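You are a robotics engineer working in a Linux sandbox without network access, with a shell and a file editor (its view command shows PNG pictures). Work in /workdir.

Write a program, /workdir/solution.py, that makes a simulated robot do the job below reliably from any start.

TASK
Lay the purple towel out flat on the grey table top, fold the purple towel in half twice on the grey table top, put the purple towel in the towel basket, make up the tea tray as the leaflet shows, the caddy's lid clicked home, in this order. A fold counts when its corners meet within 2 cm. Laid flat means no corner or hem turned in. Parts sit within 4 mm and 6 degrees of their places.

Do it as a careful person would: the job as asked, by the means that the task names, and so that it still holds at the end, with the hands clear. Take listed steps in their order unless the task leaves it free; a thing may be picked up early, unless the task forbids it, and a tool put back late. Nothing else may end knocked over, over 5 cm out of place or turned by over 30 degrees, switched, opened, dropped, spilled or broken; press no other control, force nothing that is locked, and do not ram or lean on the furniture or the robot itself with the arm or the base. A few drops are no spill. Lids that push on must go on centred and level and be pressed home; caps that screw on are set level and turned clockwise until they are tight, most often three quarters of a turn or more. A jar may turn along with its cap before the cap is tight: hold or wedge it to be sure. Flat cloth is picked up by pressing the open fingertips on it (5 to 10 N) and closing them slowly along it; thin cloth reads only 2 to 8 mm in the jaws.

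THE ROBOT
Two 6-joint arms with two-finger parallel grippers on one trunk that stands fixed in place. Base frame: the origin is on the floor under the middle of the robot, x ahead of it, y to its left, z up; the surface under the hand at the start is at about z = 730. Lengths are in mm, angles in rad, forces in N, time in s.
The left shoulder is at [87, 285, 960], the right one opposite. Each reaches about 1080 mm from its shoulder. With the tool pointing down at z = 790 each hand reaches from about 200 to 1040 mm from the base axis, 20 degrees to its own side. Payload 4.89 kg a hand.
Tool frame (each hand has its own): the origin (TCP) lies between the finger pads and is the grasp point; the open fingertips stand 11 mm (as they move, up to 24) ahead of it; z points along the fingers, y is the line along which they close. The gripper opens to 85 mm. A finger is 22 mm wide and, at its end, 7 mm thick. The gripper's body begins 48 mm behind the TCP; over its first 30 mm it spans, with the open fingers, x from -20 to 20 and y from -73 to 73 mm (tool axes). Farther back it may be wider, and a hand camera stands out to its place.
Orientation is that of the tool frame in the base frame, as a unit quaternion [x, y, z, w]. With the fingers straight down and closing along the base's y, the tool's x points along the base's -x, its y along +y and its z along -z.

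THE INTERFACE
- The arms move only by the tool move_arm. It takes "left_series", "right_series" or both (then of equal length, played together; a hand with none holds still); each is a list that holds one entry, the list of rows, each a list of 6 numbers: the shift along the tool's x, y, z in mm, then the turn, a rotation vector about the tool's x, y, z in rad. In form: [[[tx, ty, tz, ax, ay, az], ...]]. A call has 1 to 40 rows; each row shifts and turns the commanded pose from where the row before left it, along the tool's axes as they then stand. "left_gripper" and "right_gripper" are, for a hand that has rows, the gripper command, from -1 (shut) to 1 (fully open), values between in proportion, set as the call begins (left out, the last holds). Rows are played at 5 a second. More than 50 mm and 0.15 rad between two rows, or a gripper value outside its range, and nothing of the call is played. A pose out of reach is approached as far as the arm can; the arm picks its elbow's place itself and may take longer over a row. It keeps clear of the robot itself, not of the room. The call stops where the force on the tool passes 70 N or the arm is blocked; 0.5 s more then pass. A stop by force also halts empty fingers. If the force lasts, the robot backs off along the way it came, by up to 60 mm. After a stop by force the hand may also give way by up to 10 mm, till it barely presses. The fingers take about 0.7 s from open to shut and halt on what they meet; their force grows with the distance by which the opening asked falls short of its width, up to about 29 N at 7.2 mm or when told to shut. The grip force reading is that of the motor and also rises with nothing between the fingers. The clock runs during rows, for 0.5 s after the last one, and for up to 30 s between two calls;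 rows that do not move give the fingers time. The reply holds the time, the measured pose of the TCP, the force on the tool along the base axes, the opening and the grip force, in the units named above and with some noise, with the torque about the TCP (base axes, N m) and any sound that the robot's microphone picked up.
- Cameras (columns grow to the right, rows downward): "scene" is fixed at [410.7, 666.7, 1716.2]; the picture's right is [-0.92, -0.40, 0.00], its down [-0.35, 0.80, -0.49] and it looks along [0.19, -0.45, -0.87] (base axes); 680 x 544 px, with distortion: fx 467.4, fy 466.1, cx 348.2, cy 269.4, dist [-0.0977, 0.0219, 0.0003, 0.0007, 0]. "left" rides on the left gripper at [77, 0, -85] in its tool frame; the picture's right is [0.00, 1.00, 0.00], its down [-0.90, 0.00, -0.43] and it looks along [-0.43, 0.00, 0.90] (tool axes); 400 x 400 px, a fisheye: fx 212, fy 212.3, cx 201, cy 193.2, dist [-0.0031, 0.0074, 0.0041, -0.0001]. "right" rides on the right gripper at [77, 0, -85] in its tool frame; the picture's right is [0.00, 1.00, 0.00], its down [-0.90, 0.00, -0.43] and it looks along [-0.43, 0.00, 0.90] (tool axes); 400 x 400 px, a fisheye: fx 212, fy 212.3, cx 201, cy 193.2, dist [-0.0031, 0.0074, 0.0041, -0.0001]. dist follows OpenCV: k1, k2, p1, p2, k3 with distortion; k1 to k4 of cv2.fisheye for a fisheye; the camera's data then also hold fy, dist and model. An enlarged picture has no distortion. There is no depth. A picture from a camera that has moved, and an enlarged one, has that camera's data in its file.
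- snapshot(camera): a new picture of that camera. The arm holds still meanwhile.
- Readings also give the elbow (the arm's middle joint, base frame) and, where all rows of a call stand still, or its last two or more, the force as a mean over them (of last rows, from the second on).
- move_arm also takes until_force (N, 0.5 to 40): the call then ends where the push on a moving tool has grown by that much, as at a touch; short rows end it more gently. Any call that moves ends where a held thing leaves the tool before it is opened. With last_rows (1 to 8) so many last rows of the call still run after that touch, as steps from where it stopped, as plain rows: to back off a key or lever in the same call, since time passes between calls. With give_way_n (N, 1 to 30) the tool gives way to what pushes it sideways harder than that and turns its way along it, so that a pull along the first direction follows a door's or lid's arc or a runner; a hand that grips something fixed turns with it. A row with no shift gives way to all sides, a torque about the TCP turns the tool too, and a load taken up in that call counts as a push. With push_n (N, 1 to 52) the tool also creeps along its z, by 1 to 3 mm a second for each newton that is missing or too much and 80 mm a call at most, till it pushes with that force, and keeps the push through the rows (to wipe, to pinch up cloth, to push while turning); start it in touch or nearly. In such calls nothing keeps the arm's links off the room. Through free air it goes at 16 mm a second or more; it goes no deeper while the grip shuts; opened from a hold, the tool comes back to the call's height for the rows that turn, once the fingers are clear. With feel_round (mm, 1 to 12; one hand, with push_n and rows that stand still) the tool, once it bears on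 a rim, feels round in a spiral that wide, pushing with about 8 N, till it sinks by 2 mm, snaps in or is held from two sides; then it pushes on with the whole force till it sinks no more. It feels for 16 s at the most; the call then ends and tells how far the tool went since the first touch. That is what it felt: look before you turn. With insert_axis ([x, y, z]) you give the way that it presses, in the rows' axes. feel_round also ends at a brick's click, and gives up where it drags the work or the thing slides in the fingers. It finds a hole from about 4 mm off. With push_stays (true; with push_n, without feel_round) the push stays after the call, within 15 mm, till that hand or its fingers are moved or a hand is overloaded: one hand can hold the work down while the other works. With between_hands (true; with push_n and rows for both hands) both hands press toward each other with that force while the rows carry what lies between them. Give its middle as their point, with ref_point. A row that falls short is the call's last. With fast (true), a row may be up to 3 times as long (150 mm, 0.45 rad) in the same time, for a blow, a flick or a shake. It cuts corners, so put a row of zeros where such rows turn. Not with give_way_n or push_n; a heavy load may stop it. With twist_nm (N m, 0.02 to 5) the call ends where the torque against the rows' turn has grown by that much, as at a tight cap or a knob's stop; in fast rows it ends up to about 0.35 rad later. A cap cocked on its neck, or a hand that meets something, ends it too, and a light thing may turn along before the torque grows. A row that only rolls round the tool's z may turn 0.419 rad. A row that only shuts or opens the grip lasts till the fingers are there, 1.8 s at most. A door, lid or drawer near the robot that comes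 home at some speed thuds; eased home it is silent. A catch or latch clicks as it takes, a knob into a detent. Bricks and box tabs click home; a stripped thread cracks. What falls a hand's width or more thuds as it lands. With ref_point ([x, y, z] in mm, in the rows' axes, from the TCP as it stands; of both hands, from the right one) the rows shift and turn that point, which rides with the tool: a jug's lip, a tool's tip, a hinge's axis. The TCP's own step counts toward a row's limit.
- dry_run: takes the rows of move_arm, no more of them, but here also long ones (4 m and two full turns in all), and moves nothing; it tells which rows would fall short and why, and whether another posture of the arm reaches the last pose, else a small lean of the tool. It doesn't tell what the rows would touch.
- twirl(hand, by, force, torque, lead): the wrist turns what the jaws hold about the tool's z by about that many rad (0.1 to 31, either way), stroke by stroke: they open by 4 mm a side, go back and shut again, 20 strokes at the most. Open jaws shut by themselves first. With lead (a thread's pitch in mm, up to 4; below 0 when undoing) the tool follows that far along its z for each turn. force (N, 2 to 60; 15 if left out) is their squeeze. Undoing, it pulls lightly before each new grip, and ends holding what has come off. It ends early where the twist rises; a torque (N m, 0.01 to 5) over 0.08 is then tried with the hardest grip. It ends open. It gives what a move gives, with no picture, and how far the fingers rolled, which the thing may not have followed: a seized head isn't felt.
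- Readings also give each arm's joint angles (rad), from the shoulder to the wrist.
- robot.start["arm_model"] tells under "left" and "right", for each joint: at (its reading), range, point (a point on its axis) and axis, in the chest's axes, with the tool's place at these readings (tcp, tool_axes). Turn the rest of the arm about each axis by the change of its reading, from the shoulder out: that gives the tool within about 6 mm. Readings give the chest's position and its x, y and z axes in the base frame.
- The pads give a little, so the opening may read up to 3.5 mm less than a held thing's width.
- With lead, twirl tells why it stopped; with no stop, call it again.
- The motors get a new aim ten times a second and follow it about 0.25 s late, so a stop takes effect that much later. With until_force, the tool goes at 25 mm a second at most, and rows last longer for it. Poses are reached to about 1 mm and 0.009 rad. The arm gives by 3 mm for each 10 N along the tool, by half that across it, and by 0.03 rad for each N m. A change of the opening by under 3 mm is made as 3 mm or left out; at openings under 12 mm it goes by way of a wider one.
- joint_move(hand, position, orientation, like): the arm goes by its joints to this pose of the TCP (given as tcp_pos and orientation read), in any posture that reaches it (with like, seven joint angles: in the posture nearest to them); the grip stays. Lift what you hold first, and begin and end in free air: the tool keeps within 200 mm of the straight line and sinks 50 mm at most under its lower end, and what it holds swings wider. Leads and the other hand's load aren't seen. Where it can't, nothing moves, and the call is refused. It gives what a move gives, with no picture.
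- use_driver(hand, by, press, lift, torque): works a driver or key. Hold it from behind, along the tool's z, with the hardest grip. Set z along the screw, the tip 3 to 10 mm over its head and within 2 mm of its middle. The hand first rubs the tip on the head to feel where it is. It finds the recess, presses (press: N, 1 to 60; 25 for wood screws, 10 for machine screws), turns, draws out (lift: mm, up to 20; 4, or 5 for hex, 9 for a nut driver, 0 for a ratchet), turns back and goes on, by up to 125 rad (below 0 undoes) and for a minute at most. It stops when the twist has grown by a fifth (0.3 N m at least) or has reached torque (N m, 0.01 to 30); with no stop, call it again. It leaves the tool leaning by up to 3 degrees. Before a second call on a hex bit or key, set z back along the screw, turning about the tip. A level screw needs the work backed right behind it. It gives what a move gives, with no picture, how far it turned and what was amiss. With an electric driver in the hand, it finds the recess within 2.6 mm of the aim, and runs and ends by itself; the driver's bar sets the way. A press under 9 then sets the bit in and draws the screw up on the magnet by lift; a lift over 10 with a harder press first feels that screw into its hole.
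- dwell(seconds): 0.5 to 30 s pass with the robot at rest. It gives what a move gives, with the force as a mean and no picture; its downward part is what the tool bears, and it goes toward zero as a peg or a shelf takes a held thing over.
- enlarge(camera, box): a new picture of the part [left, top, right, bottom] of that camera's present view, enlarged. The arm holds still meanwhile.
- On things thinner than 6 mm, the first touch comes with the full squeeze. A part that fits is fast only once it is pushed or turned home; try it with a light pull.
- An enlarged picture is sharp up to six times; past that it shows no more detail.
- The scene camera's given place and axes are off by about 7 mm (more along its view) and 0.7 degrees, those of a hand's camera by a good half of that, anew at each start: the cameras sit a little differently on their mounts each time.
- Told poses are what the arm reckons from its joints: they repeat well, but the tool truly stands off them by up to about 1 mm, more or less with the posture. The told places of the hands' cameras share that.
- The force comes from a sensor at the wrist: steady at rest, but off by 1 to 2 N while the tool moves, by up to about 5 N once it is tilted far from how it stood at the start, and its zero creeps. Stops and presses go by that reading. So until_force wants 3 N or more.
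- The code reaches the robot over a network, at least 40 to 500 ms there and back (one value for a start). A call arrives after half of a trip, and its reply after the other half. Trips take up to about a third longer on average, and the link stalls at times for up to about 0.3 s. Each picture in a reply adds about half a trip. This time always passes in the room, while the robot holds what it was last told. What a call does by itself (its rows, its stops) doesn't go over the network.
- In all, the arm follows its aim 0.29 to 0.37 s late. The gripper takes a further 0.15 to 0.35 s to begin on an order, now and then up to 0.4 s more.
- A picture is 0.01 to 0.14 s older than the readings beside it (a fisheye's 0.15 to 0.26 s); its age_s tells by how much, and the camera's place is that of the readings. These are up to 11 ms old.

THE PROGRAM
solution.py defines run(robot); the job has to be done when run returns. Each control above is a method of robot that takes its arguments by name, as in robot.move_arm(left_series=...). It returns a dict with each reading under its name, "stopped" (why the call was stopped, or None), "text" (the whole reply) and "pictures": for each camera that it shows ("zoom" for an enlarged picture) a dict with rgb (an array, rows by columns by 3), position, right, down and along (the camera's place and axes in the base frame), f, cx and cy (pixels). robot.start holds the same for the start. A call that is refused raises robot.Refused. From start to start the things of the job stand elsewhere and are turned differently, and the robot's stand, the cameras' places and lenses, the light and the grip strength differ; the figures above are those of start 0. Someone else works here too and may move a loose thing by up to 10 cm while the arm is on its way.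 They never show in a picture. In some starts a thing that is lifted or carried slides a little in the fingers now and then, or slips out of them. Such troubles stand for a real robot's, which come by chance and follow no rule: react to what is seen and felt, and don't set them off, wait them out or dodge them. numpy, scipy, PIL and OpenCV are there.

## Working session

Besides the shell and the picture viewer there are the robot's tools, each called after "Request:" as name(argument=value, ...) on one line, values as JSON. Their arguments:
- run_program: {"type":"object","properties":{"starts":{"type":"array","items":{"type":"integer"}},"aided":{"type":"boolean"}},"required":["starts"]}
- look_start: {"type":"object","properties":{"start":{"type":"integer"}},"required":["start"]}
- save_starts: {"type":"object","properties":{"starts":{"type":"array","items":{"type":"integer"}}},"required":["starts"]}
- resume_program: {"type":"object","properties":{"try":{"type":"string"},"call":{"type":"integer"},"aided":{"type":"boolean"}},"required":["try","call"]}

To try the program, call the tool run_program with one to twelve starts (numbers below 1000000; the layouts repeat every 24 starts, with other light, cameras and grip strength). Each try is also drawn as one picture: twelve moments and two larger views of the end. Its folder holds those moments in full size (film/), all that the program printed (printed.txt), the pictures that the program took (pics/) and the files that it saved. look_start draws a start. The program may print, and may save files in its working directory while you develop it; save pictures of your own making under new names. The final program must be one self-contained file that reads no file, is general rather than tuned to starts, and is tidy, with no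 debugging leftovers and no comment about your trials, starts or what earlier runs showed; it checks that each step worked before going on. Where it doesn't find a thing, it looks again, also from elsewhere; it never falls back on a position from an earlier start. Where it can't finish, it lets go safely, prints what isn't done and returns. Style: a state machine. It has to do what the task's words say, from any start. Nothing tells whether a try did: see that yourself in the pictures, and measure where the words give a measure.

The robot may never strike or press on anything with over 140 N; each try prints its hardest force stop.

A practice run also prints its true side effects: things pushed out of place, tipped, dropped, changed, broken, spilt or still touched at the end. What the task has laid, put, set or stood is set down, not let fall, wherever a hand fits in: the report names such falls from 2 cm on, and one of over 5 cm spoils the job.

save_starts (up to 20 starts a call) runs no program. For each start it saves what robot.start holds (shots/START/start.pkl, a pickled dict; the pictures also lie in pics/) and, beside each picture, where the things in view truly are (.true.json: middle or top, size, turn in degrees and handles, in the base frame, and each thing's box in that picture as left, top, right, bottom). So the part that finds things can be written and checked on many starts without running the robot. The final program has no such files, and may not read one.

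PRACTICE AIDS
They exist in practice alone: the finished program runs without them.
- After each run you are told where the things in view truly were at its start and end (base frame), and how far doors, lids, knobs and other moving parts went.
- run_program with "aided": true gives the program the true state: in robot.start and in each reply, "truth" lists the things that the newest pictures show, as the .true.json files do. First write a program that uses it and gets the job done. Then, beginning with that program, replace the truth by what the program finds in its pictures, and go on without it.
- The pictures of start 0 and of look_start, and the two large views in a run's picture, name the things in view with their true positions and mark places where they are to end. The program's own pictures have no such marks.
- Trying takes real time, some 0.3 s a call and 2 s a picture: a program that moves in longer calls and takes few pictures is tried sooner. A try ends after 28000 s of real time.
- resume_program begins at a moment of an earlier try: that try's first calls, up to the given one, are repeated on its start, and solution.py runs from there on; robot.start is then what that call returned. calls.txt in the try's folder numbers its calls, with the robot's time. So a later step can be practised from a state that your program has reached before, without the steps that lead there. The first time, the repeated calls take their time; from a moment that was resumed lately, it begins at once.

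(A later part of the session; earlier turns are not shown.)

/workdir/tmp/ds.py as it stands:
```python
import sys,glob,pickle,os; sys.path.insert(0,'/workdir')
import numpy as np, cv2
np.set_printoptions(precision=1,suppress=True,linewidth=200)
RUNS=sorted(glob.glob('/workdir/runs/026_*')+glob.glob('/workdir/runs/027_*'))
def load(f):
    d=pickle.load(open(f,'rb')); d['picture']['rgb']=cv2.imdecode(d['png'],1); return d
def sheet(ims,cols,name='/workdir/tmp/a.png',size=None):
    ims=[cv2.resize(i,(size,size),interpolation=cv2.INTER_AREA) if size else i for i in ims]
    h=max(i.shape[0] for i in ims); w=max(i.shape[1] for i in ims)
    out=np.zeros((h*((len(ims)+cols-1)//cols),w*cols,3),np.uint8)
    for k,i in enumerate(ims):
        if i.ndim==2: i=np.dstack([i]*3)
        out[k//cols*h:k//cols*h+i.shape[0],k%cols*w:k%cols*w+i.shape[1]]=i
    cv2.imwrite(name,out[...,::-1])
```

```bash
cd /workdir && cat src/g_job.py && cat src/dev.py && cat mk.sh && cat exp/b70.py exp/pk.py
```

```text
# ----------------------------------------------------------------------- job

class Job:
    """The state machine: each state does one step, checks it and names the next state."""

    MOST_VISITS = {"survey": 16, "make_room": 40, "spread": 30, "turn_pad": 6, "assemble": 45, "recover": 30}

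    def __init__(self, robot):
        self.rig, self.world = Rig(robot), World()
        self.surveyor = Surveyor(self.rig, self.world)
        self.planner = Planner(self.rig, self.world)
        self.mover = Mover(self.rig, self.world)
        self.towel = Towel(self.rig, self.world)
        self.failures = (Trouble, robot.Refused, ArithmeticError, LookupError, ValueError, cv2.error)
        self.corners = None
        self.tray_home = None
        self.stowed = False
        self.visits = Counter()

    def run(self, state="survey"):
        while state:
            self.visits[state] += 1
            if self.visits[state] > self.MOST_VISITS.get(state, 60):
                print(f"Giving up: too many tries at '{state}'.")
                break
            STATE(self, state)
            try:
                state = getattr(self, state)()
            except Replan as reason:
                print(f"Planning anew: {reason}.")
            except self.failures as reason:
                print(f"Trouble in '{state}': {reason}.")
                NOTE("TROUBLE", state, reason, TRACE(reason))
                state = "recover"
        self.finish()

    # States

    def survey(self):
        missing = self.surveyor.survey()
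        NOTE("missing", missing)
        if self.stowed:
            return "return_tray"
        if "towel" in missing:
            raise Trouble("the towel was not found")
        return "make_room"

    def make_room(self):
        """Clear the folding place, one part at a time, and slide the tray aside if need be."""
        world, towel = self.world, self.towel
        towel.look(towel.middle())
        towel.zone, shift = self.choose_folding_place()
        NOTE("zone", towel.zone, shift)

        hand = towel.landing()[-1]

        def gap(points):
            return np.min([box_gap(points, towel.zone, 0, np.full(2, TOWEL_SIDE / 2)) - 48,
                           -depth_inside(world.towel, points[:, :2]) - 35, self.tray_lane(points, shift),
                           segment_gap(points, hand, backed_off(hand, 150)) - 50], 0)

        self.clear(gap)
        if shift:
            self.surveyor.measure_tray()
            if self.tray_home is None:
                self.tray_home = world.tray
            self.mover.slide_tray(shift)
            self.surveyor.measure_tray()
        return self.judge_towel(towel.middle())

    def judge_towel(self, centre):
        """Look at the towel and name the state that it needs next."""
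        self.towel.look(centre)
        self.corners = self.towel.corners()
        tidy = self.corners is not None and self.towel.tidy(self.corners)
        if forced := JUDGED(self, tidy):
            return forced
        if not tidy:
            return "spread"
        if self.towel.in_basket():
            self.stowed = True
            return "return_tray"
        if not (self.towel.folds or self.towel.by_hem) and self.visits["smooth"] < 3:
            return "smooth"
        if self.towel.folds < 2:
            return ("fold_first", "fold_second")[self.towel.folds]
        inward = self.towel.open_corner(self.corners)[1]
        return "stow" if abs(bearing(inward) - Towel.PAD_BEARING) < 20 else "turn_pad"

    def spread(self):
        return self.judge_towel(self.towel.spread())

    def smooth(self):
        """Pinched corners stay curled; laying the towel out once more, by a hem, takes that out."""
        return self.spread()

    def fold_first(self):
        self.towel.fold_first(self.corners)
        return self.judge_towel(self.corners.T @ [3, 3, 1, 1] / 8)

    def fold_second(self):
        self.towel.fold_second(self.corners)
        return self.judge_towel(self.corners.T @ [3, 1, 1, 3] / 8)

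    def turn_pad(self):
        return self.judge_towel(self.towel.turn_pad(self.corners))

    def stow(self):
        self.world.basket = self.surveyor.measure("basket", self.world.basket)
        self.towel.stow(self.corners)
        return self.judge_towel(self.world.basket[:2])

    def return_tray(self):
        world = self.world
        self.surveyor.measure_tray()
        if self.tray_home is not None:
            shift = self.tray_home[1] - world.tray[1]
            if abs(shift) > 12:
                self.clear(lambda points: self.tray_lane(points, shift))
                self.mover.slide_tray(shift)
                return "return_tray"
            self.tray_home = None
        return "assemble"

    def assemble(self):
        """Make one move toward the leaflet's next step."""
        world, planner = self.world, self.planner
        step = next((step for step in LEAFLET if not world.seated(step)), None)
        if step is None:
            return "inspect"
        seat = world.seat(step)
        parts = sorted((part for part in world.loose_parts() if upright(part.kind) == step.kind),
                       key=lambda part: distance(part.place, seat))
        if not parts:
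            raise Trouble(f"the {step.kind} was not found")
        self.clear(lambda points: box_gap(points, world.tray, world.tray[3], TRAY_HALF - 12))
        move = first(planner.to_seat(part, seat) for part in parts)
        if move and move.part.kind in LYING:
            NOTE("stand up", move.part.kind, move.part.place, move.side, move.grasp.at(move.part.place))
            self.mover.stand_up(move)
            return "assemble"
        if move:
            NOTE("seat", move.part.kind, move.part.place, move.side, move.grasp.at(move.part.place), move.target)
            self.mover.seat(move, step)
            move.part.step = step
            self.surveyor.measure_tray()
            self.surveyor.check_seat(move.part)
            return "assemble"
        move = first(planner.to_spot(part, seat=seat) for part in parts) or first(map(planner.away_from, parts))
        if move is None:
            raise Trouble(f"the {step.kind} cannot be reached")
        NOTE("relay", move.part.kind, move.part.place, move.side, move.grasp.at(move.part.place), move.target)
        self.mover.park(move)
        return "assemble"

    def inspect(self):
        """A last look at the finished tray."""
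        if not all(map(self.world.seated, LEAFLET)):
            return "assemble"
        self.surveyor.measure_tray()
        for part in self.world.top_parts():
            self.surveyor.check_seat(part)
        return None

    def recover(self):
        """Put down whatever is held and take the hands out, so that the table can be read anew."""
        for step in (self.towel.lay_down, self.mover.put_back, self.rig.withdraw):
            try:
                step()
            except self.failures as reason:
                print(f"Trouble while recovering: {reason}.")
        self.towel.holders, self.mover.holding = [], None
        return "survey"

    def finish(self):
        self.recover()
        try:
            self.rig.rest(*SIDES)
        except self.failures as reason:
            print(f"The hands did not reach their rest: {reason}.")
        undone = ["the towel"] * (not self.stowed) + [step.kind for step in LEAFLET if not self.world.seated(step)]
        print("Not done: " + ", ".join(undone) + "." if undone else "The job is done.")

    # Helpers

    def choose_folding_place(self):
        """Where the towel will lie flat, and how far the tray has to make room for it."""
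        world, half = self.world, np.full(2, TOWEL_SIDE / 2)
        x = world.front + Towel.NEAR_HEM + half[0]
        tray, basket = wall_discs(world.tray, TRAY_HALF, 20), wall_discs(world.basket, BASKET_HALF, 28)
        away = np.sign(world.tray[1] - world.basket[1])
        choices = []
        for shift, y in product(away * np.arange(0, 200, 10), np.arange(world.right + 200, world.left - 200, 5)):
            zone = np.array([x, y])
            spare = min(box_gap(tray[:, :2] + [0, shift], zone, 0, half).min() - 22,
                        box_gap(basket, zone, 0, half).min() - 42)
            if spare > -12 and all(self.rig.arms[side].reaches(np.array([x + half[0], y + sign * half[1], 760, 0, 0, 0]))
                                  for side, sign in zip(SIDES, (1, -1))):
                crowd = sum(box_gap(part.place, zone, 0, half) < 78 for part in world.loose_parts())
                choices.append((100 * (shift != 0) + abs(shift) + 12 * crowd - 3 * min(spare, 12) - 10 * min(spare, 0), y, shift))
        if not choices:
            raise Trouble("there is no room to spread the towel")
        _, y, shift = min(choices)
        return np.array([x, y]), shift

    def tray_lane(self, points, shift):
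        """How far points are from what the tray and the hand need to slide by a shift."""
        tray = self.world.tray
        if not shift:
            return anywhere(points)
        gaps = [box_gap(points, tray[:2] + [0, shift * share], tray[3], TRAY_HALF) - 12 for share in (0.5, 1)]
        hand = tray[:2] + [0, shift + np.sign(shift) * 120]
        return np.min([*gaps, np.linalg.norm(points[:, :2] - hand, axis=1) - 60], 0)

    def clear(self, gap):
        """Park the loose parts that reach into a region, given by the distance from it."""
        for _ in range(len(LEAFLET) + 1):
            in_the_way = [part for part in self.world.loose_parts() if (gap(part.discs()) < part.discs()[:, 2]).any()]
            if not in_the_way:
                return
            in_the_way.sort(key=lambda part: -part.place[1])
            move = first(plan(part, lambda points: gap(points) - 8)
                         for plan in (self.planner.to_spot, self.planner.away_from) for part in in_the_way)
            if move is None:
                break
            NOTE("park", move.part.kind, move.part.place, move.side, move.grasp.at(move.part.place), move.target)
            self.mover.park(move)
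        raise Trouble(f"the {in_the_way[0].kind} cannot be moved out of the way")


def run(robot):
    Job(robot).run()
# ======================= DEV ONLY =======================
import json, os, pickle, time, sys
def start_no():
    try: return int(os.getcwd().split('start')[-1])
    except Exception: return 0
LOG=open('log.txt','a') if 'runs' in os.getcwd() else sys.stdout
def log(*a):
    np.set_printoptions(precision=1,suppress=True,linewidth=200)
    print(*a,file=LOG,flush=True)
class Spy:
    """wraps robot: logs calls, keeps truth"""
    def __init__(s,robot):
        s.robot=robot; s.start=robot.start; s.Refused=robot.Refused; s.truth={}; s.n=s.n0=0; s.note(robot.start); s.t0=time.time()
    def note(s,r):
        L=r.get('truth') or []
        for n in {t['name'] for t in L}:
            new=[t for t in L if t['name']==n]
            if n=='celadon cup' and len(new)==1 and n in s.truth:
                old=sorted(s.truth[n],key=lambda t:distance(t['centre'],new[0]['centre']))
                if len(old)==2: new=new+old[1:]
                elif distance(old[0]['centre'],new[0]['centre'])>50: new=new+old
            s.truth[n]=new
    def __getattr__(s,name):
        f=getattr(s.robot,name)
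        def g(**k):
            r=f(**k); s.n+=1; s.note(r); s.last=r
            if name=='move_arm':
                for h in SIDES:
                    if h+'_series' in k:
                        p=pose_from(r[h+'_tcp_pos'],Rotation.from_quat(r[h+'_orientation']).as_matrix())
                        log(f"   #{s.n} {r['clock']} {h[0]} {np.round(p,1).tolist()} F{r[h+'_contact_force']} w{r[h+'_grip_width']} g{r[h+'_grip_force']} j{r[h+'_joint angles'][6]*57.3:.0f}",{a:b for a,b in k.items() if not a.endswith(('series','gripper'))} or '',(r['stopped'] or '')[:90],[l[:300] for l in r['text'].split('\n') if l.split(':')[0] not in r] or '')
            else: log(f'   #{s.n} {name} {k}')
            return r
        return g
def keep(name,view,**extra):
    with open(name+'.pkl','wb') as f: pickle.dump(dict(picture={k:v for k,v in view.picture.items() if k!='rgb'},png=cv2.imencode('.png',view.rgb)[1],**extra),f)
def NOTE(*a): log('  *',*[round(float(x),2) if isinstance(x,(float,np.floating)) else x for x in a])
NAMES={'teapot':'clay teapot','strainer':'tea strainer','teapot lid':'clay teapot lid','caddy':'copper caddy','inner lid':'inner caddy lid','outer lid':'outer caddy lid','cup':'celadon cup','sweet':'wrapped sweet','tray':'lacquer tea tray','basket':'towel basket'}
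def true_place(spy,kind,near):
    L=spy.truth.get(NAMES[upright(kind)])
    if not L: return None
    t=min(L,key=lambda t:distance(t['centre'],near)); c=np.array(t['centre'][:2],float)
    if kind=='teapot': c-=turned([-10,-21.5],t['yaw'])
    return np.array([*c,t['foot_top_z'][0],t['yaw'],t['tilt']])
KN=[0]
def KEEP(view,outline): KN[0]+=1; keep(f'towel{KN[0]}',view,outline=outline,grey=view.grey,position=view.position,axes=view.axes)
TUNES={}
def TUNE(k,v): return TUNES.get(k,v)
def towel_truth(spy,label):
    t=spy.truth['purple towel'][0]; k=np.array(t['own_corners']); log('TOWEL',label,k.astype(int).tolist(),t['lies_open'],t['top_z']); return k
def world_errors(spy,world):
    for kind,p in [('tray',world.tray),('basket',world.basket)]+[(q.kind,q.place) for q in world.parts]:
        t=true_place(spy,kind,p)
        if t is not None: log('  err',kind,p,t[:2]-p[:2],round(wrap(t[3]-p[3],90 if kind=='basket' else 360),1) if kind in('tray','basket','teapot','sweet') else '')
def dump_state(job,name='state.pkl'):
    w=job.world; d={k:v for k,v in vars(w).items() if k!='parts'}
    d['parts']=[(p.kind,p.place,None if p.step is None else [i for i,s in enumerate(LEAFLET) if s is p.step][0]) for p in w.parts]
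    pickle.dump((d,job.rig.mounts,job.rig.greys,job.towel.zone,job.tray_home,job.towel.folds,job.stowed,job.corners,[job.towel.loose_corner]),open(name,'wb'))
def load_state(job,state):
    d,job.rig.mounts,job.rig.greys,job.towel.zone,job.tray_home,job.towel.folds,job.stowed,job.corners=state[:8]; job.towel.loose_corner=state[8][0] if len(state)>8 and state[8] and state[8][0] is not None else np.zeros(2)
    vars(job.world).update(d); job.world.parts=[Part(k,np.array(p),None if i is None else LEAFLET[i]) for k,p,i in d['parts']]
    job.rig.arms['right'].right_limit=job.world.right+30; job.surveyor.calibrated=set(SIDES)

SPY=[None]
def spread_of(k): return max(distance(a,b) for a in k for b in k)
def STATE(job,state):
    spy=SPY[0]
    if spy.n-spy.n0>TUNE('calls',750): raise RuntimeError('dev call limit')
    log(f'=== {state} call {spy.n} real {time.time()-spy.t0:.0f}')
    if job.world.tray is not None:
        try: dump_state(job,f'state{spy.n}.pkl')
        except Exception as e: log('dump',e)
def JUDGED(job,tidy):
    spy=SPY[0]
    if 'purple towel' in spy.truth:
        t=spy.truth['purple towel'][0]; k=np.array(t['own_corners'])
        log('TOWEL folds',job.towel.folds,'ok' if tidy else 'BAD','spread %.0f'%spread_of(k),k.astype(int).tolist(),t['lies_open'],t['top_z'])
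    if tidy and job.towel.folds==TUNE('undo',-1):
        TUNES['undo']=-1; log('UNDO'); return 'spread'
    if tidy and not job.towel.folds and job.towel.spreads<TUNE('respread',0): return 'spread'
    if not tidy and TUNE('skip',0) and (job.towel.spreads>=TUNE('skip',0) or job.towel.overhang()<40):
        log('SKIP towel'); job.stowed=True; return 'return_tray'
def KEEP_PART(view,part,seat,found):
    KN[0]+=1; spy=SPY[0]; t=true_place(spy,part.kind,seat); tt=true_place(spy,'tray',seat)
    keep(f'part{KN[0]}',view,kind=part.kind,seat=seat,found=found,true=t,grey=view.grey,position=view.position,axes=view.axes)
    if t is not None and tt is not None:
        s=local_point(tt[:4],(*part.step.seat,0)); log('PART',part.kind,'true off',t[:2]-s[:2],'z',t[2],'yaw',round(wrap(t[3]-tt[3]),1),'tilt',t[4],'tray err',tt[:2]-SPY[1].world.tray[:2])
def resumed(robot):
    spy=Spy(robot); spy.n=spy.n0=CALL0
    pics={h:spy.snapshot(camera=h)['pictures'][h] for h in SIDES}
    r=spy.move_arm(left_series=[[[0.]*6]],right_series=[[[0.]*6]])
    spy.start={**r,'pictures':pics,'arm_model':MODEL}
    job=Job(spy); SPY[:]=[spy,job]; load_state(job,SAVED); return spy,job
def dev_run(robot,at=None):
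    import traceback
    if at: spy,job=resumed(robot)
    else: spy=Spy(robot); job=Job(spy); SPY[:]=[spy,job]
    job.MOST_VISITS={**job.MOST_VISITS,'survey':TUNE('surveys',5)}
    if TUNE('only','')=='tray': job.stowed=True
    if TUNE('only','')=='towel': job.return_tray=lambda: None
    try: job.run(*([at] if at else []))
    except Exception: log(traceback.format_exc()); print(traceback.format_exc())
    log('real',time.time()-spy.t0)
def KEEP_FAIL(view,kind,place):
    KN[0]+=1; keep(f'fail{KN[0]}',view,kind=kind,place=place,grey=view.grey,position=view.position,axes=view.axes); log('saved fail',KN[0])
def TRUE_OFF(kind,expected,pose):
    t=true_place(SPY[0],kind,expected)
    return '' if t is None else ('true',turned(t[:3]-expected[:3],-pose[3]),'tilt',t[4])

def shot(spy,side,name,target=None,radius=60):
    rig=SPY[1].rig
    v=rig.picture(side,np.array(target,float),radius); cv2.imwrite(name+'.png',np.ascontiguousarray(v.rgb[...,::-1])); return v
def rel(spy,label):
    t=spy.truth['purple towel'][0]; k=np.array(t['own_corners'])
    log('CORNERS',label,'spread %.0f'%spread_of(k),k[0].astype(int).tolist(),(k[1:]-k[0]).astype(int).tolist(),t['lies_open'],t['top_z'],'mid',t['centre']); return k
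def peek(spy,label):
    spy.snapshot(camera='scene'); return rel(spy,label)
def watch(side,target,az,dist,elev):
    rig=SPY[1].rig
    cam=np.array(target,float)-dist*np.array([*(heading(az)*np.cos(np.radians(elev))),-np.sin(np.radians(elev))])
    pose=np.array([*cam,az,90-elev-25.5,0]); pose=shifted(pose,-tool_axes(pose)@CAMERA_ON_TOOL)
    log('watch',pose,rig.arms[side].reaches(pose)); rig.travel({side:pose},grip=85,wait=3)
def TRACE(e):
    import traceback
    return '' if isinstance(e,Trouble) else 'UNEXPECTED '+traceback.format_exc()

def FLIP_SLIP(towel,arcs):
    if TUNE('slip_fold',0)==towel.folds+1:
        TUNES['slip_fold']=0; rig=towel.rig; log('FORCED SLIP')
        rig.move({s:a[1:TUNE('slip_at',6)] for s,a in arcs.items()}); s=TUNE('slip_side','right'); rig.grip([s],25); rig.grip([s],0); raise Slip('forced')
#!/bin/bash
# dev build: core modules + dev + experiment
cd /workdir; cat $(ls src/[a-z]*_*.py | LC_ALL=C sort -t_ -k1,1) src/dev.py "$@" > solution.py; python3 -c "import solution"
def run(robot):
    n=start_no(); i=n%12
    TUNES.update(surveys=5,skip=5,calls=800,only='towel',f1l=41,f1r=63,f2=48)
    instrument()
    log('TUNES',TUNES)
    dev_run(robot)
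def PEEKS(label):
    spy=SPY[0]; spy.snapshot(camera='scene'); t=spy.truth['purple towel'][0]; rig=SPY[1].rig
    tips={s:np.round(backed_off(rig.pose(s),-tips_ahead(0))[:3],1).tolist() for s in SIDES}
    log('PEEK',json.dumps([label,t['own_corners'],tips,[rig.width(s) for s in SIDES]]))
def instrument():
    pinch,let_go,lift_off=Towel.pinch_hems,Towel.let_go,Towel.lift_off
    st=lambda: sys._getframe(2).f_code.co_name
    def p(s,*a,**k):
        w=st(); pinch(s,*a,**k)
        if w!='spread': PEEKS('pinched')
    def l(s,*a,**k):
        if st()=='flip': PEEKS('landed')
        let_go(s,*a,**k)
    def o(s,*a,**k):
        if st()=='stow' or sys._getframe(2).f_code.co_name=='flip': PEEKS('opened')
        lift_off(s,*a,**k)
    Towel.pinch_hems,Towel.let_go,Towel.lift_off=p,l,o
    grip=Rig.grip
    def g(s,*a,**k):
        if st()=='stow': PEEKS('landed')
        grip(s,*a,**k)
    Rig.grip=g
```

```bash
cd /workdir && cat src/a_geometry.py src/b_rig.py
```

```text
"""Fold the purple towel into its basket, then make up the tea tray.

Lengths are in mm and angles in degrees, in the robot's base frame. A tool pose
is [x, y, z, yaw, lean, roll]: with all angles zero the fingers point straight
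down and close along y. Lean tips them toward the yawed x, roll toward the yawed y.
"""
from collections import Counter
from dataclasses import dataclass, replace
from itertools import permutations, product

import cv2
import numpy as np
from scipy.optimize import least_squares
from scipy.spatial.transform import Rotation

SIDES = ("left", "right")
OTHER = {"left": "right", "right": "left"}
SIGN = {"left": 1, "right": -1}
UP = np.array([0.0, 0.0, 1.0])
TOOL_DOWN = np.diag([-1.0, 1.0, -1.0])
CAMERA_ON_TOOL = np.array([77.0, 0.0, -85.0])
FULL_OPEN = 85.0
TABLE_Z = 730.0
TABLE_LENGTH = 1360.0
TABLE_MARGIN = 10.0


class Trouble(Exception):
    """A step did not work and has to be tried afresh."""


class Slip(Trouble):
    """The hand felt something leave its fingers."""


class Replan(Trouble):
    """A step has to be planned anew, but what is known of the table still holds."""


# ---------------------------------------------------------------- geometry

def unit(vector):
    vector = np.asarray(vector, float)
    return vector / max(np.linalg.norm(vector), 1e-9)


def distance(a, b):
    return float(np.linalg.norm(np.asarray(a, float)[:2] - np.asarray(b, float)[:2]))


def heading(angle):
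    angle = np.radians(angle)
    return np.stack([np.cos(angle), np.sin(angle)], -1)


def bearing(vector):
    return float(np.degrees(np.arctan2(vector[1], vector[0])))


def wrap(angle, period=360.0):
    return (angle + period / 2) % period - period / 2


def turned(points, angle):
    """Points (x, y or x, y, z) turned about the vertical."""
    points = np.array(points, float)
    cos, sin = heading(angle)
    points[..., :2] = points[..., :2] @ np.array([[cos, sin], [-sin, cos]])
    return points


def at_height(points, z):
    points = np.asarray(points, float)[..., :2]
    return np.concatenate([points, np.broadcast_to(z, points.shape[:-1])[..., None]], -1)


def segment_gap(points, a, b):
    """Distance of points from the line segment a-b, in plan."""
    offsets = np.asarray(points, float)[..., :2] - a[:2]
    along = b[:2] - a[:2]
    share = np.clip(offsets @ along / max(along @ along, 1e-9), 0, 1)
    return np.linalg.norm(offsets - share[..., None] * along, axis=-1)


def box_gap(points, centre, yaw, half):
    """Distance of points from a rectangle, in plan; negative inside."""
    excess = np.abs(turned(np.asarray(points, float)[..., :2] - centre[:2], -yaw)) - half
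    return np.linalg.norm(np.maximum(excess, 0), axis=-1) + np.minimum(excess.max(-1), 0)


def rotation(vector):
    return cv2.Rodrigues(np.array(vector, float))[0]


def tool_axes(pose):
    yaw, lean, roll = np.radians(pose[3:])
    return rotation([0, 0, yaw]) @ rotation([roll, -lean, 0]) @ TOOL_DOWN


def pose_from(position, axes):
    fingers = axes[:, 2]
    tilt = unit(fingers[:2]) * np.arccos(np.clip(-fingers[2], -1, 1))
    upright = rotation([-tilt[1], tilt[0], 0]) @ axes @ TOOL_DOWN
    yaw = bearing(upright[:2, 0])
    return np.array([*position, yaw, *np.degrees(turned(tilt, -yaw))])


def shifted(pose, shift):
    return np.concatenate([pose[:3] + shift, pose[3:]])


def with_height(pose, z):
    return shifted(pose, UP * (z - pose[2]))


def backed_off(pose, length):
    return shifted(pose, -length * tool_axes(pose)[:, 2])


def carried(pose, start, end):
    """A pose moved along with a thing that goes from one place (x, y, z, yaw) to another."""
    turn = end[3] - start[3]
    return np.array([*(end[:3] + turned(pose[:3] - start[:3], turn)), pose[3] + turn, *pose[4:]])


def local_point(place, offset):
    """A point given in a thing's own frame, in the base frame."""
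    return place[:3] + turned(offset, place[3])


def tips_ahead(width):
    """How far the fingertips stand ahead of the TCP at an opening."""
    return float(np.interp(width, [0, 20, 40, 60, 85], [24, 23.5, 21.5, 18, 11]))


def tip_pose(tip, width, yaw, lean=0.0, roll=0.0):
    """The tool pose that puts the middle of the fingertips at a point."""
    return backed_off(np.array([*tip, yaw, lean, roll], float), tips_ahead(width))


def gripper_points(width):
    """Points on the gripper's hull, in tool axes."""
    half, tip = width / 2, tips_ahead(width)
    rows = [(11, half + 1, tip), (11, half + 7, tip), (8, half + 14, tip - 6),
            (11, half + 7, tip - 20), (8, half + 14, tip - 22), (13, half + 14, tip - 40),
            (15, half + 33, tip - 45), (15, (half + 105) / 2, tip - 68), (15, 71, tip - 88),
            (20, 20, -48), (38, 20, -100), (20, 38, -100), (45, 20, -170), (20, 45, -170)]
    points = [(sx * x, sy * y, z) for x, y, z in rows for sx in (-1, 0, 1) for sy in (-1, 1)]
    camera = [(63, -93), (85, -82), (100, -110), (-31, -83), (-57, -83)]
    return np.array(points + [(x, y, z) for x, z in camera for y in (-19, 0, 19)], float)


# -------------------------------------------------------------------- robot

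class Arm:
    """What one arm can reach without changing its posture."""

    ROLL_LIMIT = 166.0

    def __init__(self, side, start):
        model = start["arm_model"][side]
        point, axis = np.array(model["point"]), np.array(model["axis"])
        across = axis[1]

        def in_plane(vector):
            return np.linalg.norm(vector - across * (vector @ across))

        self.base = point[0] + start["chest position"]
        self.offset = (point[5] - point[0]) @ across
        self.span = in_plane(point[3] - point[1]) + in_plane(point[4] - point[3])
        self.wrist_link = abs((point[6] - point[5]) @ axis[5])
        self.hand_length = abs((model["tcp"] - point[5]) @ axis[6])
        self.right_limit = -520.0

    def posture(self, pose):
        """The forearm's far end, the normal of the arm's plane and the wrist's roll."""
        axes = tool_axes(pose)
        wrist = pose[:3] - self.hand_length * axes[:, 2] - self.base
        sine = np.clip(self.offset / np.hypot(*wrist[:2]), -1, 1)
        across = at_height(heading(bearing(wrist) - np.degrees(np.arcsin(sine)) + 90), 0.0)
        outward = unit(np.cross(axes[:, 2], across))
        roll = np.degrees(np.arctan2(-axes[:, 1] @ outward, -axes[:, 0] @ outward))
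        return wrist - self.wrist_link * outward - self.offset * across, across, roll

    def reaches(self, pose, spare=10.0):
        forearm, across, roll = self.posture(pose)
        return bool(178 < np.linalg.norm(forearm) < self.span - spare
                    and abs(roll) < self.ROLL_LIMIT
                    and abs(tool_axes(pose)[:, 2] @ across) < 0.85
                    and self.base[1] + forearm[1] > self.right_limit)

    def within(self, pose):
        """The pose, drawn in toward the shoulder as far as the arm is too short for it."""
        inward = at_height(unit(self.base[:2] - pose[:2]), 0.0)
        while np.linalg.norm(self.posture(pose)[0]) > self.span - 6 and distance(pose, self.base) > 400:
            pose = shifted(pose, inward * 3)
        return pose

    def unwound(self, pose):
        """The same pose, its yaw counted the way the wrist gets there."""
        _, across, roll = self.posture(pose)
        natural = bearing(across) - 90 + roll
        pose = np.array(pose, float)
        pose[3] = natural + wrap(pose[3] - natural)
        return pose


class Rig:
    """Moves, grips and pictures, in poses of the base frame."""

    SAFE_Z = 885.0
    VIEW_BIAS = 5.0

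    def __init__(self, robot):
        self.robot = robot
        self.reading = robot.start
        self.snaps = 0
        self.arms = {side: Arm(side, robot.start) for side in SIDES}
        self.lenses = {side: robot.start["pictures"][side] for side in SIDES}
        self.mounts = {side: np.zeros(6) for side in SIDES}
        self.greys = {side: None for side in SIDES}
        self.rest_poses = {"left": np.array([370.0, 520, 1020, 0, 0, 0]),
                           "right": np.array([370.0, -380, 1020, 0, 0, 0])}
        self.camera_axes = {side: tool_axes(self.pose(side)).T @ View(self.lenses[side]).axes
                            for side in SIDES}
        # Rows start from the commanded pose, which the measured one misses by a little.
        self.aims = {side: self.pose(side) for side in SIDES}

    def pose(self, side):
        axes = Rotation.from_quat(self.reading[side + "_orientation"]).as_matrix()
        return self.arms[side].unwound(pose_from(self.reading[side + "_tcp_pos"], axes))

    def width(self, side):
        return self.reading[side + "_grip_width"]

    def squeeze(self, side):
        return self.reading[side + "_grip_force"]

    def force(self, side):
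        return np.array(self.reading[side + "_contact_force"])

    def move(self, paths, speed=220.0, grip=None, wait=0, **options):
        """Lead each hand through its poses, in step. True if a touch ended the move."""
        paths = {side: [self.arms[side].within(pose) for pose in poses] for side, poses in paths.items()}
        for _ in range(2):
            if self._play(paths, speed, grip, wait, options):
                return True
            paths = {side: poses[-1:] for side, poses in paths.items()
                     if poses and np.linalg.norm(self.pose(side)[:3] - poses[-1][:3]) > 20}
            if not paths or "push_n" in options:
                return False
            NOTE("ASTRAY", {side: (self.pose(side), poses[-1]) for side, poses in paths.items()})
        raise Trouble(f"the {min(paths)} hand fell short of its goal")

    def _play(self, paths, speed, grip, wait, options):
        tracks = {side: [self.aims[side]] for side in paths}
        for goals in zip(*paths.values()):
            legs = {side: self.arms[side].unwound(goal) - tracks[side][-1]
                    for side, goal in zip(paths, goals)}
            count = max(max(np.linalg.norm(leg[:3]) * 5 / speed,
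                            (abs(leg[3]) + np.linalg.norm(leg[4:])) / 8, 1)
                        for leg in legs.values())
            count = int(np.ceil(count))
            for side, leg in legs.items():
                origin = tracks[side][-1]
                tracks[side] += [origin + leg * (i + 1) / count for i in range(count)]
        series = {side: self._rows(track) + [[0.0] * 6] * wait for side, track in tracks.items()}
        for first in range(0, len(next(iter(series.values()))), 40):
            call = dict(options)
            for side, rows in series.items():
                call[side + "_series"] = [rows[first:first + 40]]
                if grip is not None:
                    call[side + "_gripper"] = float(np.clip(2 * grip / FULL_OPEN - 1, -1, 1))
            self.reading = self.robot.move_arm(**call)
            self.snaps += "heard: snap" in self.reading["text"]
            stopped = self.reading["stopped"]
            for side, track in tracks.items():
                aim, pose = track[min(first + 40, len(track) - 1)], self.pose(side)
                astray = np.linalg.norm(pose - aim) > 4 or stopped or "push_n" in options
                self.aims[side] = pose if astray else aim
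            if stopped and ("feel_round" in options and "it sank" in stopped
                            or "until_force" in options and "as was asked" in stopped):
                return True
            if stopped:
                raise (Slip if "left the tool" in stopped else Trouble)(stopped)
        return False

    @staticmethod
    def _rows(track):
        rows = []
        for here, there in zip(track, track[1:]):
            axes = tool_axes(here)
            turn = Rotation.from_matrix(axes.T @ tool_axes(there)).as_rotvec()
            rows.append([float(v) for v in (*(axes.T @ (there[:3] - here[:3])), *turn)])
        return rows

    def go(self, side, *poses, **options):
        return self.move({side: list(poses)}, **options)

    def grip(self, sides, width, wait=3, **options):
        self.move({side: [] for side in sides}, grip=width, wait=wait, **options)

    def travel(self, goals, **options):
        """Take empty hands to poses, passing over everything on the table."""
        paths = {}
        for side, goal in goals.items():
            here = self.pose(side)
            paths[side] = [with_height(here, max(here[2], self.SAFE_Z)),
                           with_height(goal, max(goal[2], self.SAFE_Z)), goal]
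        self.move(paths, **options)

    def rest(self, *sides):
        away = {side: self.rest_poses[side] for side in sides
                if np.linalg.norm(self.pose(side)[:3] - self.rest_poses[side][:3]) > 30}
        if away:
            self.travel(away)

    def withdraw(self):
        """Ease the fingers of a low hand open and draw it out upward."""
        for side in SIDES:
            pose = self.pose(side)
            if pose[2] < self.SAFE_Z - 5:
                self.grip([side], self.width(side) + 12)
                pose = backed_off(pose, 25)
                self.go(side, pose, with_height(pose, self.SAFE_Z + 25), speed=100)

    def make_way(self, side, *poses):
        """Send the other hand to its rest if it is near where this one is going."""
        other = self.pose(OTHER[side])
        if min(SIGN[side] * (pose[1] - other[1]) for pose in (self.pose(side), *poses)) < 420:
            self.rest(OTHER[side])

    def view_pose(self, side, target, height, offset=(0.0, 0.0)):
        """A pose whose camera looks on a point from as nearly above as the arm allows."""
        arm = self.arms[side]
        inward = np.sign(self.rest_poses[side][1] * 0.5 - target[1])
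        steps = [(back, aside) for back in range(0, 440, 30) for aside in range(0, 330, 40)]
        for back, aside in sorted(steps, key=lambda step: np.hypot(*step)):
            aside *= inward
            camera = np.array([target[0] - back + offset[0], target[1] + aside + offset[1],
                               TABLE_Z + height])
            lean, roll = np.degrees(np.arctan2(target[:2] - camera[:2], height))
            pose = np.array([*camera, 0, lean - self.VIEW_BIAS, roll / 2])
            pose = shifted(pose, -tool_axes(pose) @ CAMERA_ON_TOOL)
            if arm.reaches(pose):
                return pose
        raise Trouble("no place to look from")

    def picture(self, side, target, radius):
        """An enlarged picture of what lies within a radius of a point."""
        pose = self.pose(side)
        axes = tool_axes(pose)
        lens = View(self.lenses[side])
        lens.position, lens.axes = pose[:3] + axes @ CAMERA_ON_TOOL, axes @ self.camera_axes[side]
        middle = lens.project(target)
        size = lens.rgb.shape[0]
        half = lens.focal[0] * np.arctan(radius / np.linalg.norm(target - lens.position))
        half = int(np.clip(half, size / 12, size / 3))
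        left, top = (int(v) for v in np.clip(middle - half, 0, size - 2 * half))
        reply = self.robot.enlarge(camera=side, box=[left, top, left + 2 * half, top + 2 * half])
        return self.view(side, reply["pictures"]["zoom"])

    def view(self, side, picture):
        return View(picture, self.mounts[side], self.greys[side])

    def nearer(self, point):
        return min(SIDES, key=lambda side: distance(self.arms[side].base, point))

    def look(self, side, target, radius, height, offset=(0.0, 0.0)):
        target = at_height(target, TABLE_Z + 15)
        pose = self.view_pose(side, target, height, offset)
        self.make_way(side, pose)
        self.travel({side: pose}, grip=FULL_OPEN, wait=2)
        return self.picture(side, target, radius)
```

```bash
cd /workdir && cat tmp/fs.py tmp/fa.py tmp/pa.py tmp/tl.sh tmp/tds.py; cd tmp; python3 pa.py fold_first '070_*'; python3 pa.py stow '070_*'
```

```text
"""corner statistics per stage, in the pad's frame"""
import re,glob,sys,numpy as np
np.set_printoptions(precision=0,suppress=True,linewidth=200)
def turned(p,a): c,s=np.cos(np.radians(a)),np.sin(np.radians(a)); return p@np.array([[c,s],[-s,c]])
def ang(v): return np.degrees(np.arctan2(v[1],v[0]))
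rows={}
for d in sorted(sum((glob.glob('/workdir/runs/'+p) for p in sys.argv[1:]),[])):
    L=open(d+'/log.txt').read().split('\n'); state=None; order=None; sil=None
    for l in L:
        if l.startswith('==='): state=l.split()[1]
        m=re.match(r'  \* tidy\? \d (\[\[.*?\]\])',l)
        if m: sil=np.array(eval(m[1]))
        m=re.match(r'TOWEL folds (\d) (\w+) spread \d+ (\[\[.*?\]\])',l)
        if not m: continue
        k=np.array(eval(m[3]),float); f=int(m[1])
        if f==0:
            if m[2]=='ok':
                order=[np.argmax(k[:,:2]@v) for v in ((-1,1),(-1,-1),(1,-1),(1,1))]; k0=k[order]; rot=ang(k0[0]-k0[1])-90
                print(d[-11:],'flat rot %.0f'%rot,'sides',np.linalg.norm(k0-np.roll(k0,-1,0),axis=1))
            continue
        if order is None: continue
        k=k[order]
        if f==1:
            r=[turned(k[3,:2]-k[0,:2],-rot),turned(k[2,:2]-k[1,:2],-rot)]
            print('     ',state,m[2],'FL-NL',r[0],'FR-NR',r[1],'max %.0f'%max(map(np.linalg.norm,r))); rows.setdefault(state,[]).append(np.ravel(r))
        else:
            if sil is not None:
                c=min(sil,key=lambda p:np.linalg.norm(p-k[:,:2].mean(0))); a=ang(sil.mean(0)-c)+45
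            r=turned(k[[3,2,1],:2]-k[0,:2],-a); sp=max(np.linalg.norm(p[:2]-q[:2]) for p in k for q in k)
            print('     ',state,m[2],'FL',r[0],'FR',r[1],'NR',r[2],'spread %.0f'%sp,'z',k[[0,3,2,1],2]-730); rows.setdefault(state,[]).append(np.ravel(r))
for s,r in rows.items(): print(s,len(r),'mean',np.mean(r,0),'sd',np.std(r,0))
"""fold landing analysis"""
import re,glob,sys,numpy as np
np.set_printoptions(precision=0,suppress=True,linewidth=220)
def turned(p,a): c,s=np.cos(np.radians(a)),np.sin(np.radians(a)); return p@np.array([[c,s],[-s,c]])
def ang(v): return np.degrees(np.arctan2(v[1],v[0]))
R={1:[],2:[]}
for d in sorted(sum((glob.glob('/workdir/runs/'+p) for p in sys.argv[1:]),[])):
    L=open(d+'/log.txt').read().split('\n'); state=None; order=None; sil=None; prev=None; moves=[]
    for l in L:
        if l.startswith('==='): state=l.split()[1]; moves=[]; tight=0
        if 'tightened' in l: tight+=1
        m=re.match(r'   #(\d+) \S+ ([lr]) (\[.*?\]) F(\[.*?\]) w(\S+) g(\S+)',l)
        if m: moves.append((m[2],np.array(eval(m[3])),float(m[5]),float(m[6])))
        m=re.match(r'  \* tidy\? \d (\[\[.*?\]\])',l)
        if m: sil=np.array(eval(m[1]))
        m=re.match(r'TOWEL folds (\d) (\w+) spread \d+ (\[\[.*?\]\])',l)
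        if not m: continue
        k=np.array(eval(m[3]),float); f=int(m[1])
        if f==0 and m[2]=='ok': order=[np.argmax(k[:,:2]@v) for v in ((-1,1),(-1,-1),(1,-1),(1,1))]
        if order is None: continue
        k=k[order]
        if m[2]=='ok' and state in('fold_first','fold_second'):
            k0,s0=prev; a=ang(s0[0]-s0[1])-90; T=lambda p: turned(p[...,:2],-a)
            last={s:[x for x in moves if x[0]==s and x[2]<14 and x[3]>5][-1] for s in 'lr'}
            ws=[(last[s][2],last[s][3]) for s in 'lr']
            if f==1:
                R[1].append(f"{d[-11:]} meas-true {T(s0-k0[:,:2]).ravel()} zfar {k0[[3,2],2]-730} | near moved {T(k[:2]-k0[:2]).ravel()} | FL,FR rel meas near {T(k[[3,2],:2]-s0[:2]).ravel()} z {k[[3,2],2]-730} {ws} t{tight}")
            else:
                R[2].append(f"{d[-11:]} meas-true L {T(s0[0]-k0[[0,3],:2]).ravel()} R {T(s0[1]-k0[[1,2],:2]).ravel()} | left moved {T(k[[0,3]]-k0[[0,3]]).ravel()} | NR,FR rel meas {T(k[[1,2],:2]-s0[0]).ravel()} z {k[[1,2],2]-730} {ws} t{tight}")
        prev=(k,sil)
for f in R: print('\n'.join(R[f]))
"""peek analysis: fold 1, fold 2, stow"""
import re,glob,sys,json,numpy as np
np.set_printoptions(precision=0,suppress=True,linewidth=220)
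def turned(p,a): c,s=np.cos(np.radians(a)),np.sin(np.radians(a)); p=np.array(p,float); p[...,:2]=p[...,:2]@np.array([[c,s],[-s,c]]); return p
def ang(v): return np.degrees(np.arctan2(v[1],v[0]))
f=lambda v:'('+' '.join('%3.0f'%x for x in v)+')'
want=sys.argv[1]
for d in sorted(sum((glob.glob('/workdir/runs/'+p) for p in sys.argv[2:]),[])):
    L=open(d+'/log.txt').read().split('\n'); state=None; order=None; sil=None; prev=None; P=[]
    for l in L:
        if l.startswith('==='): state=l.split()[1]; P=[]
        if l.startswith('PEEK'): P.append(json.loads(l[5:]))
        m=re.match(r'  \* tidy\? \d (\[\[.*?\]\])',l)
        if m: sil=np.array(eval(m[1]))
        m=re.match(r'TOWEL folds (\d) (\w+) spread \d+ (\[\[.*?\]\])',l)
        if not m: continue
        k=np.array(eval(m[3]),float); fo=int(m[1])
        if fo==0 and m[2]=='ok': order=[np.argmax(k[:,:2]@v) for v in ((-1,1),(-1,-1),(1,-1),(1,1))]
        if order is None: continue
        k=k[order]; Z=np.array([0,0,730.])
        if state==want and P:
            k0,s0=prev; a=ang(s0[0]-s0[1])-90; T=lambda p: turned(p,-a)
            S={p[0]:(np.array(p[1])[order],{s:np.array([*v[:2],730]) for s,v in p[2].items()},p[3]) for p in P}
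            S['end']=(k,)+S[P[-1][0]][1:]
            if want=='fold_first':
                for side,far,near,w in (('left',3,0,0),('right',2,1,1)):
                    print(d[-3:],side[0],'tip-finger',' '.join(n[0]+f(T(v[0][far]-v[1][side])) for n,v in S.items()),'| base',' '.join(n[0]+f(T(v[0][near]-k0[near])[:2]) for n,v in S.items()),'w',S['pinched'][2][w])
            if want=='fold_second':
                print(d[-3:],'NR',' '.join(n[0]+f(T(v[0][1]-v[1]['right'])) for n,v in S.items()),'| FR',' '.join(n[0]+f(T(v[0][2]-v[1]['right'])) for n,v in S.items()),'| base',' '.join(n[0]+f(T(v[0][0]-k0[0])[:2]) for n,v in S.items()))
            if want=='stow':
                c=min(sil,key=lambda p:np.linalg.norm(p-k[:,:2].mean(0))); a=ang(sil.mean(0)-c)
                c0=min(s0,key=lambda p:np.linalg.norm(p-k0[:,:2].mean(0))); a0=ang(s0.mean(0)-c0)
                print(d[-3:],'before',' '.join(f(turned(k0[j]-[*c0,730],-a0)) for j in (0,3,2,1)))
                for n,v in S.items(): print('    %-7s'%n,' '.join(f(turned(v[0][j]-v[1]['right'],-(a0 if n=='pinched' else a))) for j in (0,3,2,1)),v[2][1])
        prev=(k,sil)
for d in "$@"; do echo "--- $d"; grep -v "^   #" /workdir/runs/$d/log.txt | grep -E "TOWEL|pinched|grips|twist|tightened|TROUBLE|VARIANT|=== (stow|rec|fold)|SKIP|UNDO|UNEXP|FORCED|SCRAM|Error" | sed -e 's/np.float64//g; s/array//g; s/, 73[0-9]\]/]/g; s/  */ /g; s/\(\.[0-9]\)[0-9]*/\1/g' | cut -c1-150; done
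"""dataset of towel pictures with the true corners"""
from ds import *
from solution import *
import re
def items(pat=('048','060','064','065','066')):
    for r in sorted(sum((glob.glob(f'/workdir/runs/{p}_*') for p in pat),[])):
        fs=sorted(glob.glob(r+'/towel*.pkl'),key=lambda s:int(re.findall(r'\d+',s)[-1])); seq=[]; n=0
        for l in open(r+'/log.txt'):
            if l.startswith('=== make_room'): seq.append(None)
            if l.startswith('=== spread'): n+=1
            m=re.match(r'TOWEL folds (\d) (\w+) spread \d+ (\[\[.*?\]\]) ([\d.]+)',l)
            if m: seq.append((int(m[1]),m[2]=='ok',np.array(eval(m[3]),float)+0.5*np.sign(eval(m[3])),float(m[4]),n))
        if len(seq)!=len(fs): continue
        for f,s in zip(fs,seq):
            if s:
                d=load(f); v=View(d['picture'],grey=d['grey']); v.position,v.axes=d['position'],d['axes']
                yield dict(f=f,name=f.split('start')[-1].replace('/towel',':')[:-4],v=v,o=d['outline'],folds=s[0],ok=s[1],k=s[2],share=s[3],n=s[4])
if __name__=='__main__':
    A=[];B=[]
    for it in items():
        if it['folds']==0 and it['ok']:
            c=rectangle_corners(it['o'],12); k=it['k']; k=k[[np.linalg.norm(k[:,:2]-p,axis=1).argmin() for p in c]]
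            tips=[]
            for p in c:
                s=it['o']@unit(p-c.mean(0)); tips.append(it['o'][s>s.max()-1.5].mean(0))
            A.append((c-k[:,:2]).ravel()); B.append((np.array(tips)-k[:,:2]).ravel()); print(it['name'],A[-1],B[-1],k[:,2]-730)
    for X in (np.array(A),np.array(B)):
        print(X.mean(0),X.std(0)); D=np.hstack([X[:,6:8]-X[:,0:2],X[:,4:6]-X[:,2:4]]); print('   far-near',D.mean(0),D.std(0))
229 l tip-finger p(  4  19  17) l( -0  19  28) e(-16  20  11) | base p(  5   1) l(  5   1) e(  4   2) w 4.5
229 r tip-finger p(  7 -18  21) l(  0 -18  35) e(-43 -25   9) | base p(  4   1) l(  1   3) e(  1   3) w 5.1
230 l tip-finger p(  5  20  16) l(  0  19  28) e(-18  20  11) | base p(  3  -1) l(  3  -2) e(  2   0) w 4.9
230 r tip-finger p(  8 -17  21) l(  0 -17  34) e(-48 -23   9) | base p(  6  -2) l(  5  -2) e(  5  -2) w 2.9
231 l tip-finger p(  6  16  19) l(  1  16  32) e(-27  20   8) | base p(  3  -5) l(  5  -5) e(  5  -4) w 2.9
231 r tip-finger p(  6 -17  14) l(  2 -16  27) e( 23   9  15) | base p( 10  -4) l(  9  -4) e(  0   0) w 4.0
232 l tip-finger p(  4  19  16) l(  1  18  25) e(-17  14  12) | base p(  4   0) l(  5  -1) e(  8   2) w 3.6
232 r tip-finger p(  3 -18  16) l(  0 -19  25) e(-59 -21  10) | base p(  4   0) l(  4   0) e( -0   1) w 3.6
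233 l tip-finger p(  4  21  16) l(  0  21  27) e(  0  14  48) | base p(  6   0) l(  6   0) e( 18   2) w 4.2
233 r tip-finger p(  5 -18  14) l(  2 -17  25) e( 13 -19  16) | base p(  8  -1) l(  7  -2) e( -7   3) w 3.4
234 l tip-finger p(  6  20  18) l( -0  20  30) e( 18  18  30) | base p(  2  -1) l(  2  -1) e(  2  -1) w 3.6
234 r tip-finger p(  5 -18  14) l(  0 -18  26) e( 13 -25  17) | base p(  4  -0) l(  4  -0) e(  3  -0) w 3.2
234 l tip-finger p(  2  21   5) l(  1  20  18) e(-31  23  15) | base p(  2   0) l(  4   0) e(  3   0) w 4.0
234 r tip-finger p(  3 -18   8) l(  1 -18  21) e(-58 -28   9) | base p(  1   1) l(  5   0) e(  4   1) w 4.0
235 l tip-finger p(  1  16   4) l(  1  16  15) e(-31  18  20) | base p(  1  -0) l(  5  -0) e(  3  -0) w 5.2
235 r tip-finger p(  5 -12  21) l(  1 -13  31) e(-64 -21   5) | base p(  3  -1) l(  5  -2) e(  5  -2) w 6.1
236 l tip-finger p(  4  18  14) l( -0  16  27) e(-27  14  11) | base p(  4   2) l(  4   2) e(  4   2) w 4.1
236 r tip-finger p(  7 -14  21) l( -0 -14  33) e(-55 -23   9) | base p(  3   2) l(  3   2) e(  2   2) w 2.9
237 l tip-finger p(  9  16  17) l(  3  16  31) e(-39  16   5) | base p(  6  -1) l(  5  -1) e(  5  -1) w 7.2
237 r tip-finger p(  6 -17  15) l(  1 -17  27) e( 22   3  15) | base p(  7  -2) l(  3  -0) e(-10   2) w 4.0
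238 l tip-finger p(  6  20  19) l(  0  20  31) e(-23  24   9) | base p(  2  -3) l(  2  -3) e(  3  -3) w 4.1
238 r tip-finger p(  4 -15  14) l(  2 -16  24) e( 21  13  16) | base p(  8  -3) l(  5  -2) e( -8  -0) w 4.1
238 l tip-finger p(  7  18  22) l(  0  19  36) e(-25  18  10) | base p(  2   1) l(  2   1) e(  2   1) w 3.2
238 r tip-finger p(  4 -14  21) l(  1 -14  32) e(-50 -18   9) | base p(  0   0) l( -1   0) e( -1   0) w 3.2
239 l tip-finger p(  8  19  25) l( -0  20  37) e(-27  20  10) | base p(  3   1) l(  4  -0) e(  4  -1) w 4.5
239 r tip-finger p(  2 -19  15) l(  1 -19  26) e(-80 -19  10) | base p(  2  -0) l( -1   0) e(-15   2) w 3.5
240 l tip-finger p(  5  22  17) l(  0  20  28) e(-42  12   6) | base p(  3   0) l(  1  -2) e(  0   0) w 3.6
240 r tip-finger p(  5 -16  15) l(  1 -16  28) e( 30   4  14) | base p(  5  -1) l(  4   0) e(  3   1) w 6.5
240 l tip-finger p(  6  17  20) l(  0  16  32) e(-31  17  12) | base p(  2  -1) l(  3  -2) e(  2  -2) w 2.9
240 r tip-finger p(  5 -18  15) l(  2 -17  29) e(-63 -22   9) | base p(  5  -1) l(  4   0) e(  4  -1) w 5.0
229 before (  8  -8   3) ( 14   8   9) ( 15  17  16) ( 12  -8  22)
    pinched ( -7  -8   9) (-14   8  23) (-21  13  34) (-20 -12  41) 9.9
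    landed  ( -6  -8  26) (-13   8  41) (-19  14  52) (-16 -10  60) 9.6
    opened  (-15  -9  23) (-21   9  37) (-24  19  49) (-26  -7  59) 30.4
    end     (-38  -5   7) (-36   8  12) (-38  21  18) (-46  -5  20) 30.4
230 before ( 10 -11   3) ( 14   8   8) (  9   6  15) (  7  -4  26)
    pinched ( -6  -9  11) (-11  11  21) (-14   7  24) (-23  -4  46) 8.8
    landed  ( -5 -11  27) (-10  11  37) (-11   7  41) (-18  -3  64) 8.5
    opened  (-14 -11  24) (-20   9  37) (-25   9  46) (-20   1  66) 30.4
    end     (-37  -8   7) (-37   8   9) (-42  12  14) (-49  -1  24) 30.4
232 before (  4  -6   3) ( 10   7   9) (  6   4  19) ( 13 -11  24)
    pinched ( -4  -5   5) (-10   7  18) (-17   2  27) (-20  -5  43) 10.5
    landed  ( -4  -4  21) ( -9   9  34) (-14   2  45) (-16  -4  59) 9.6
    opened  (-12  -4  17) (-20   8  36) (-28   8  51) (-25  -7  59) 30.3
    end     (-35  -1   7) (-40   7  11) (-45  10  20) (-44  -8  28) 30.3
234 before (  8  -3   3) (  5   3  10) (  5   3  17) ( 15 -10  26)
    pinched ( -4  -2   5) ( -8   4  12) (-13   4  21) (-23 -10  44) 10.4
    landed  ( -4  -3  19) ( -7   6  28) (-11   5  39) (-19 -11  61) 9.6
    opened  (-12  -2  15) (-15   5  24) (-20   5  37) (-19  -7  63) 29.6
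    end     (-43  -0   7) (-48   7  10) (-48   9  16) (-42  -8  29) 29.6
235 before (  8  -5   3) (  2  -0  12) (  1  -1  18) ( 18  -9  35)
    pinched ( -5  -5   4) (-10   1  13) (-13   0  21) (-21 -10  45) 11.5
    landed  ( -5  -4  20) ( -8   1  30) (-12   1  38) (-17 -10  62) 10.7
    opened  (-12  -4  17) (-17   3  29) (-21   2  40) (-11  -9  67) 30.0
    end     (-36  -2   7) (-46   4  14) (-49   3  21) (-40  -8  36) 30.0
236 before (  6  -5   3) ( 10   1  10) (  6   1  20) ( 20 -18  21)
    pinched ( -5  -3   7) (-10   3  17) (-24   4  40) (-15 -16  37) 10.1
    landed  ( -5  -4  23) ( -9   2  32) (-19   4  57) (-11 -15  52) 9.6
    opened  (-13  -5  20) (-17   2  30) (-22   5  58) (-12 -12  58) 30.5
    end     (-36  -1   7) (-43   3  11) (-45   5  22) (-38 -14  27) 30.5
238 before (  4   2   3) ( 12  16  10) ( 11   7  17) (  9  -7  24)
    pinched ( -4   4   5) (-21  16  32) (-22   7  38) (-25 -10  46) 11.6
    landed  ( -4   3  22) (-17  15  51) (-18   9  57) (-21  -8  65) 10.8
    opened  (-11   3  18) (-25  16  45) (-18  11  57) (-19  -6  68) 29.7
    end     (-46   4   7) (-41  17  15) (-43  13  23) (-46  -6  24) 29.7
239 before (  6  -3   3) (  3   5   9) (  1  -4  16) ( 12  -4  29)
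    pinched ( -5  -2   5) (-10   7  15) (-15  -2  24) (-20  -4  44) 11.2
    landed  ( -4  -2  22) ( -9   6  32) (-13  -2  41) (-14  -2  61) 10.8
    opened  (-12  -3  19) (-17   6  31) (-24   2  45) ( -9  -2  68) 29.5
    end     (-36  -3   7) (-47   6   7) (-48   3  15) (-44  -1  31) 29.5
240 before (  7  -7   3) (  5   1   9) (  3   2  14) ( 16  -7  22)
    pinched ( -4  -6   4) (-10   2  14) (-13   2  18) (-16  -6  38) 11.5
    landed  ( -4  -6  20) ( -9   2  31) (-11   2  36) (-14  -8  54) 10.4
    opened  (-12  -6  17) (-18   2  29) (-21   2  36) (-11  -5  59) 30.2
    end     (-35  -7   7) (-45   1   7) (-48   2  13) (-39  -6  26) 30.2
```

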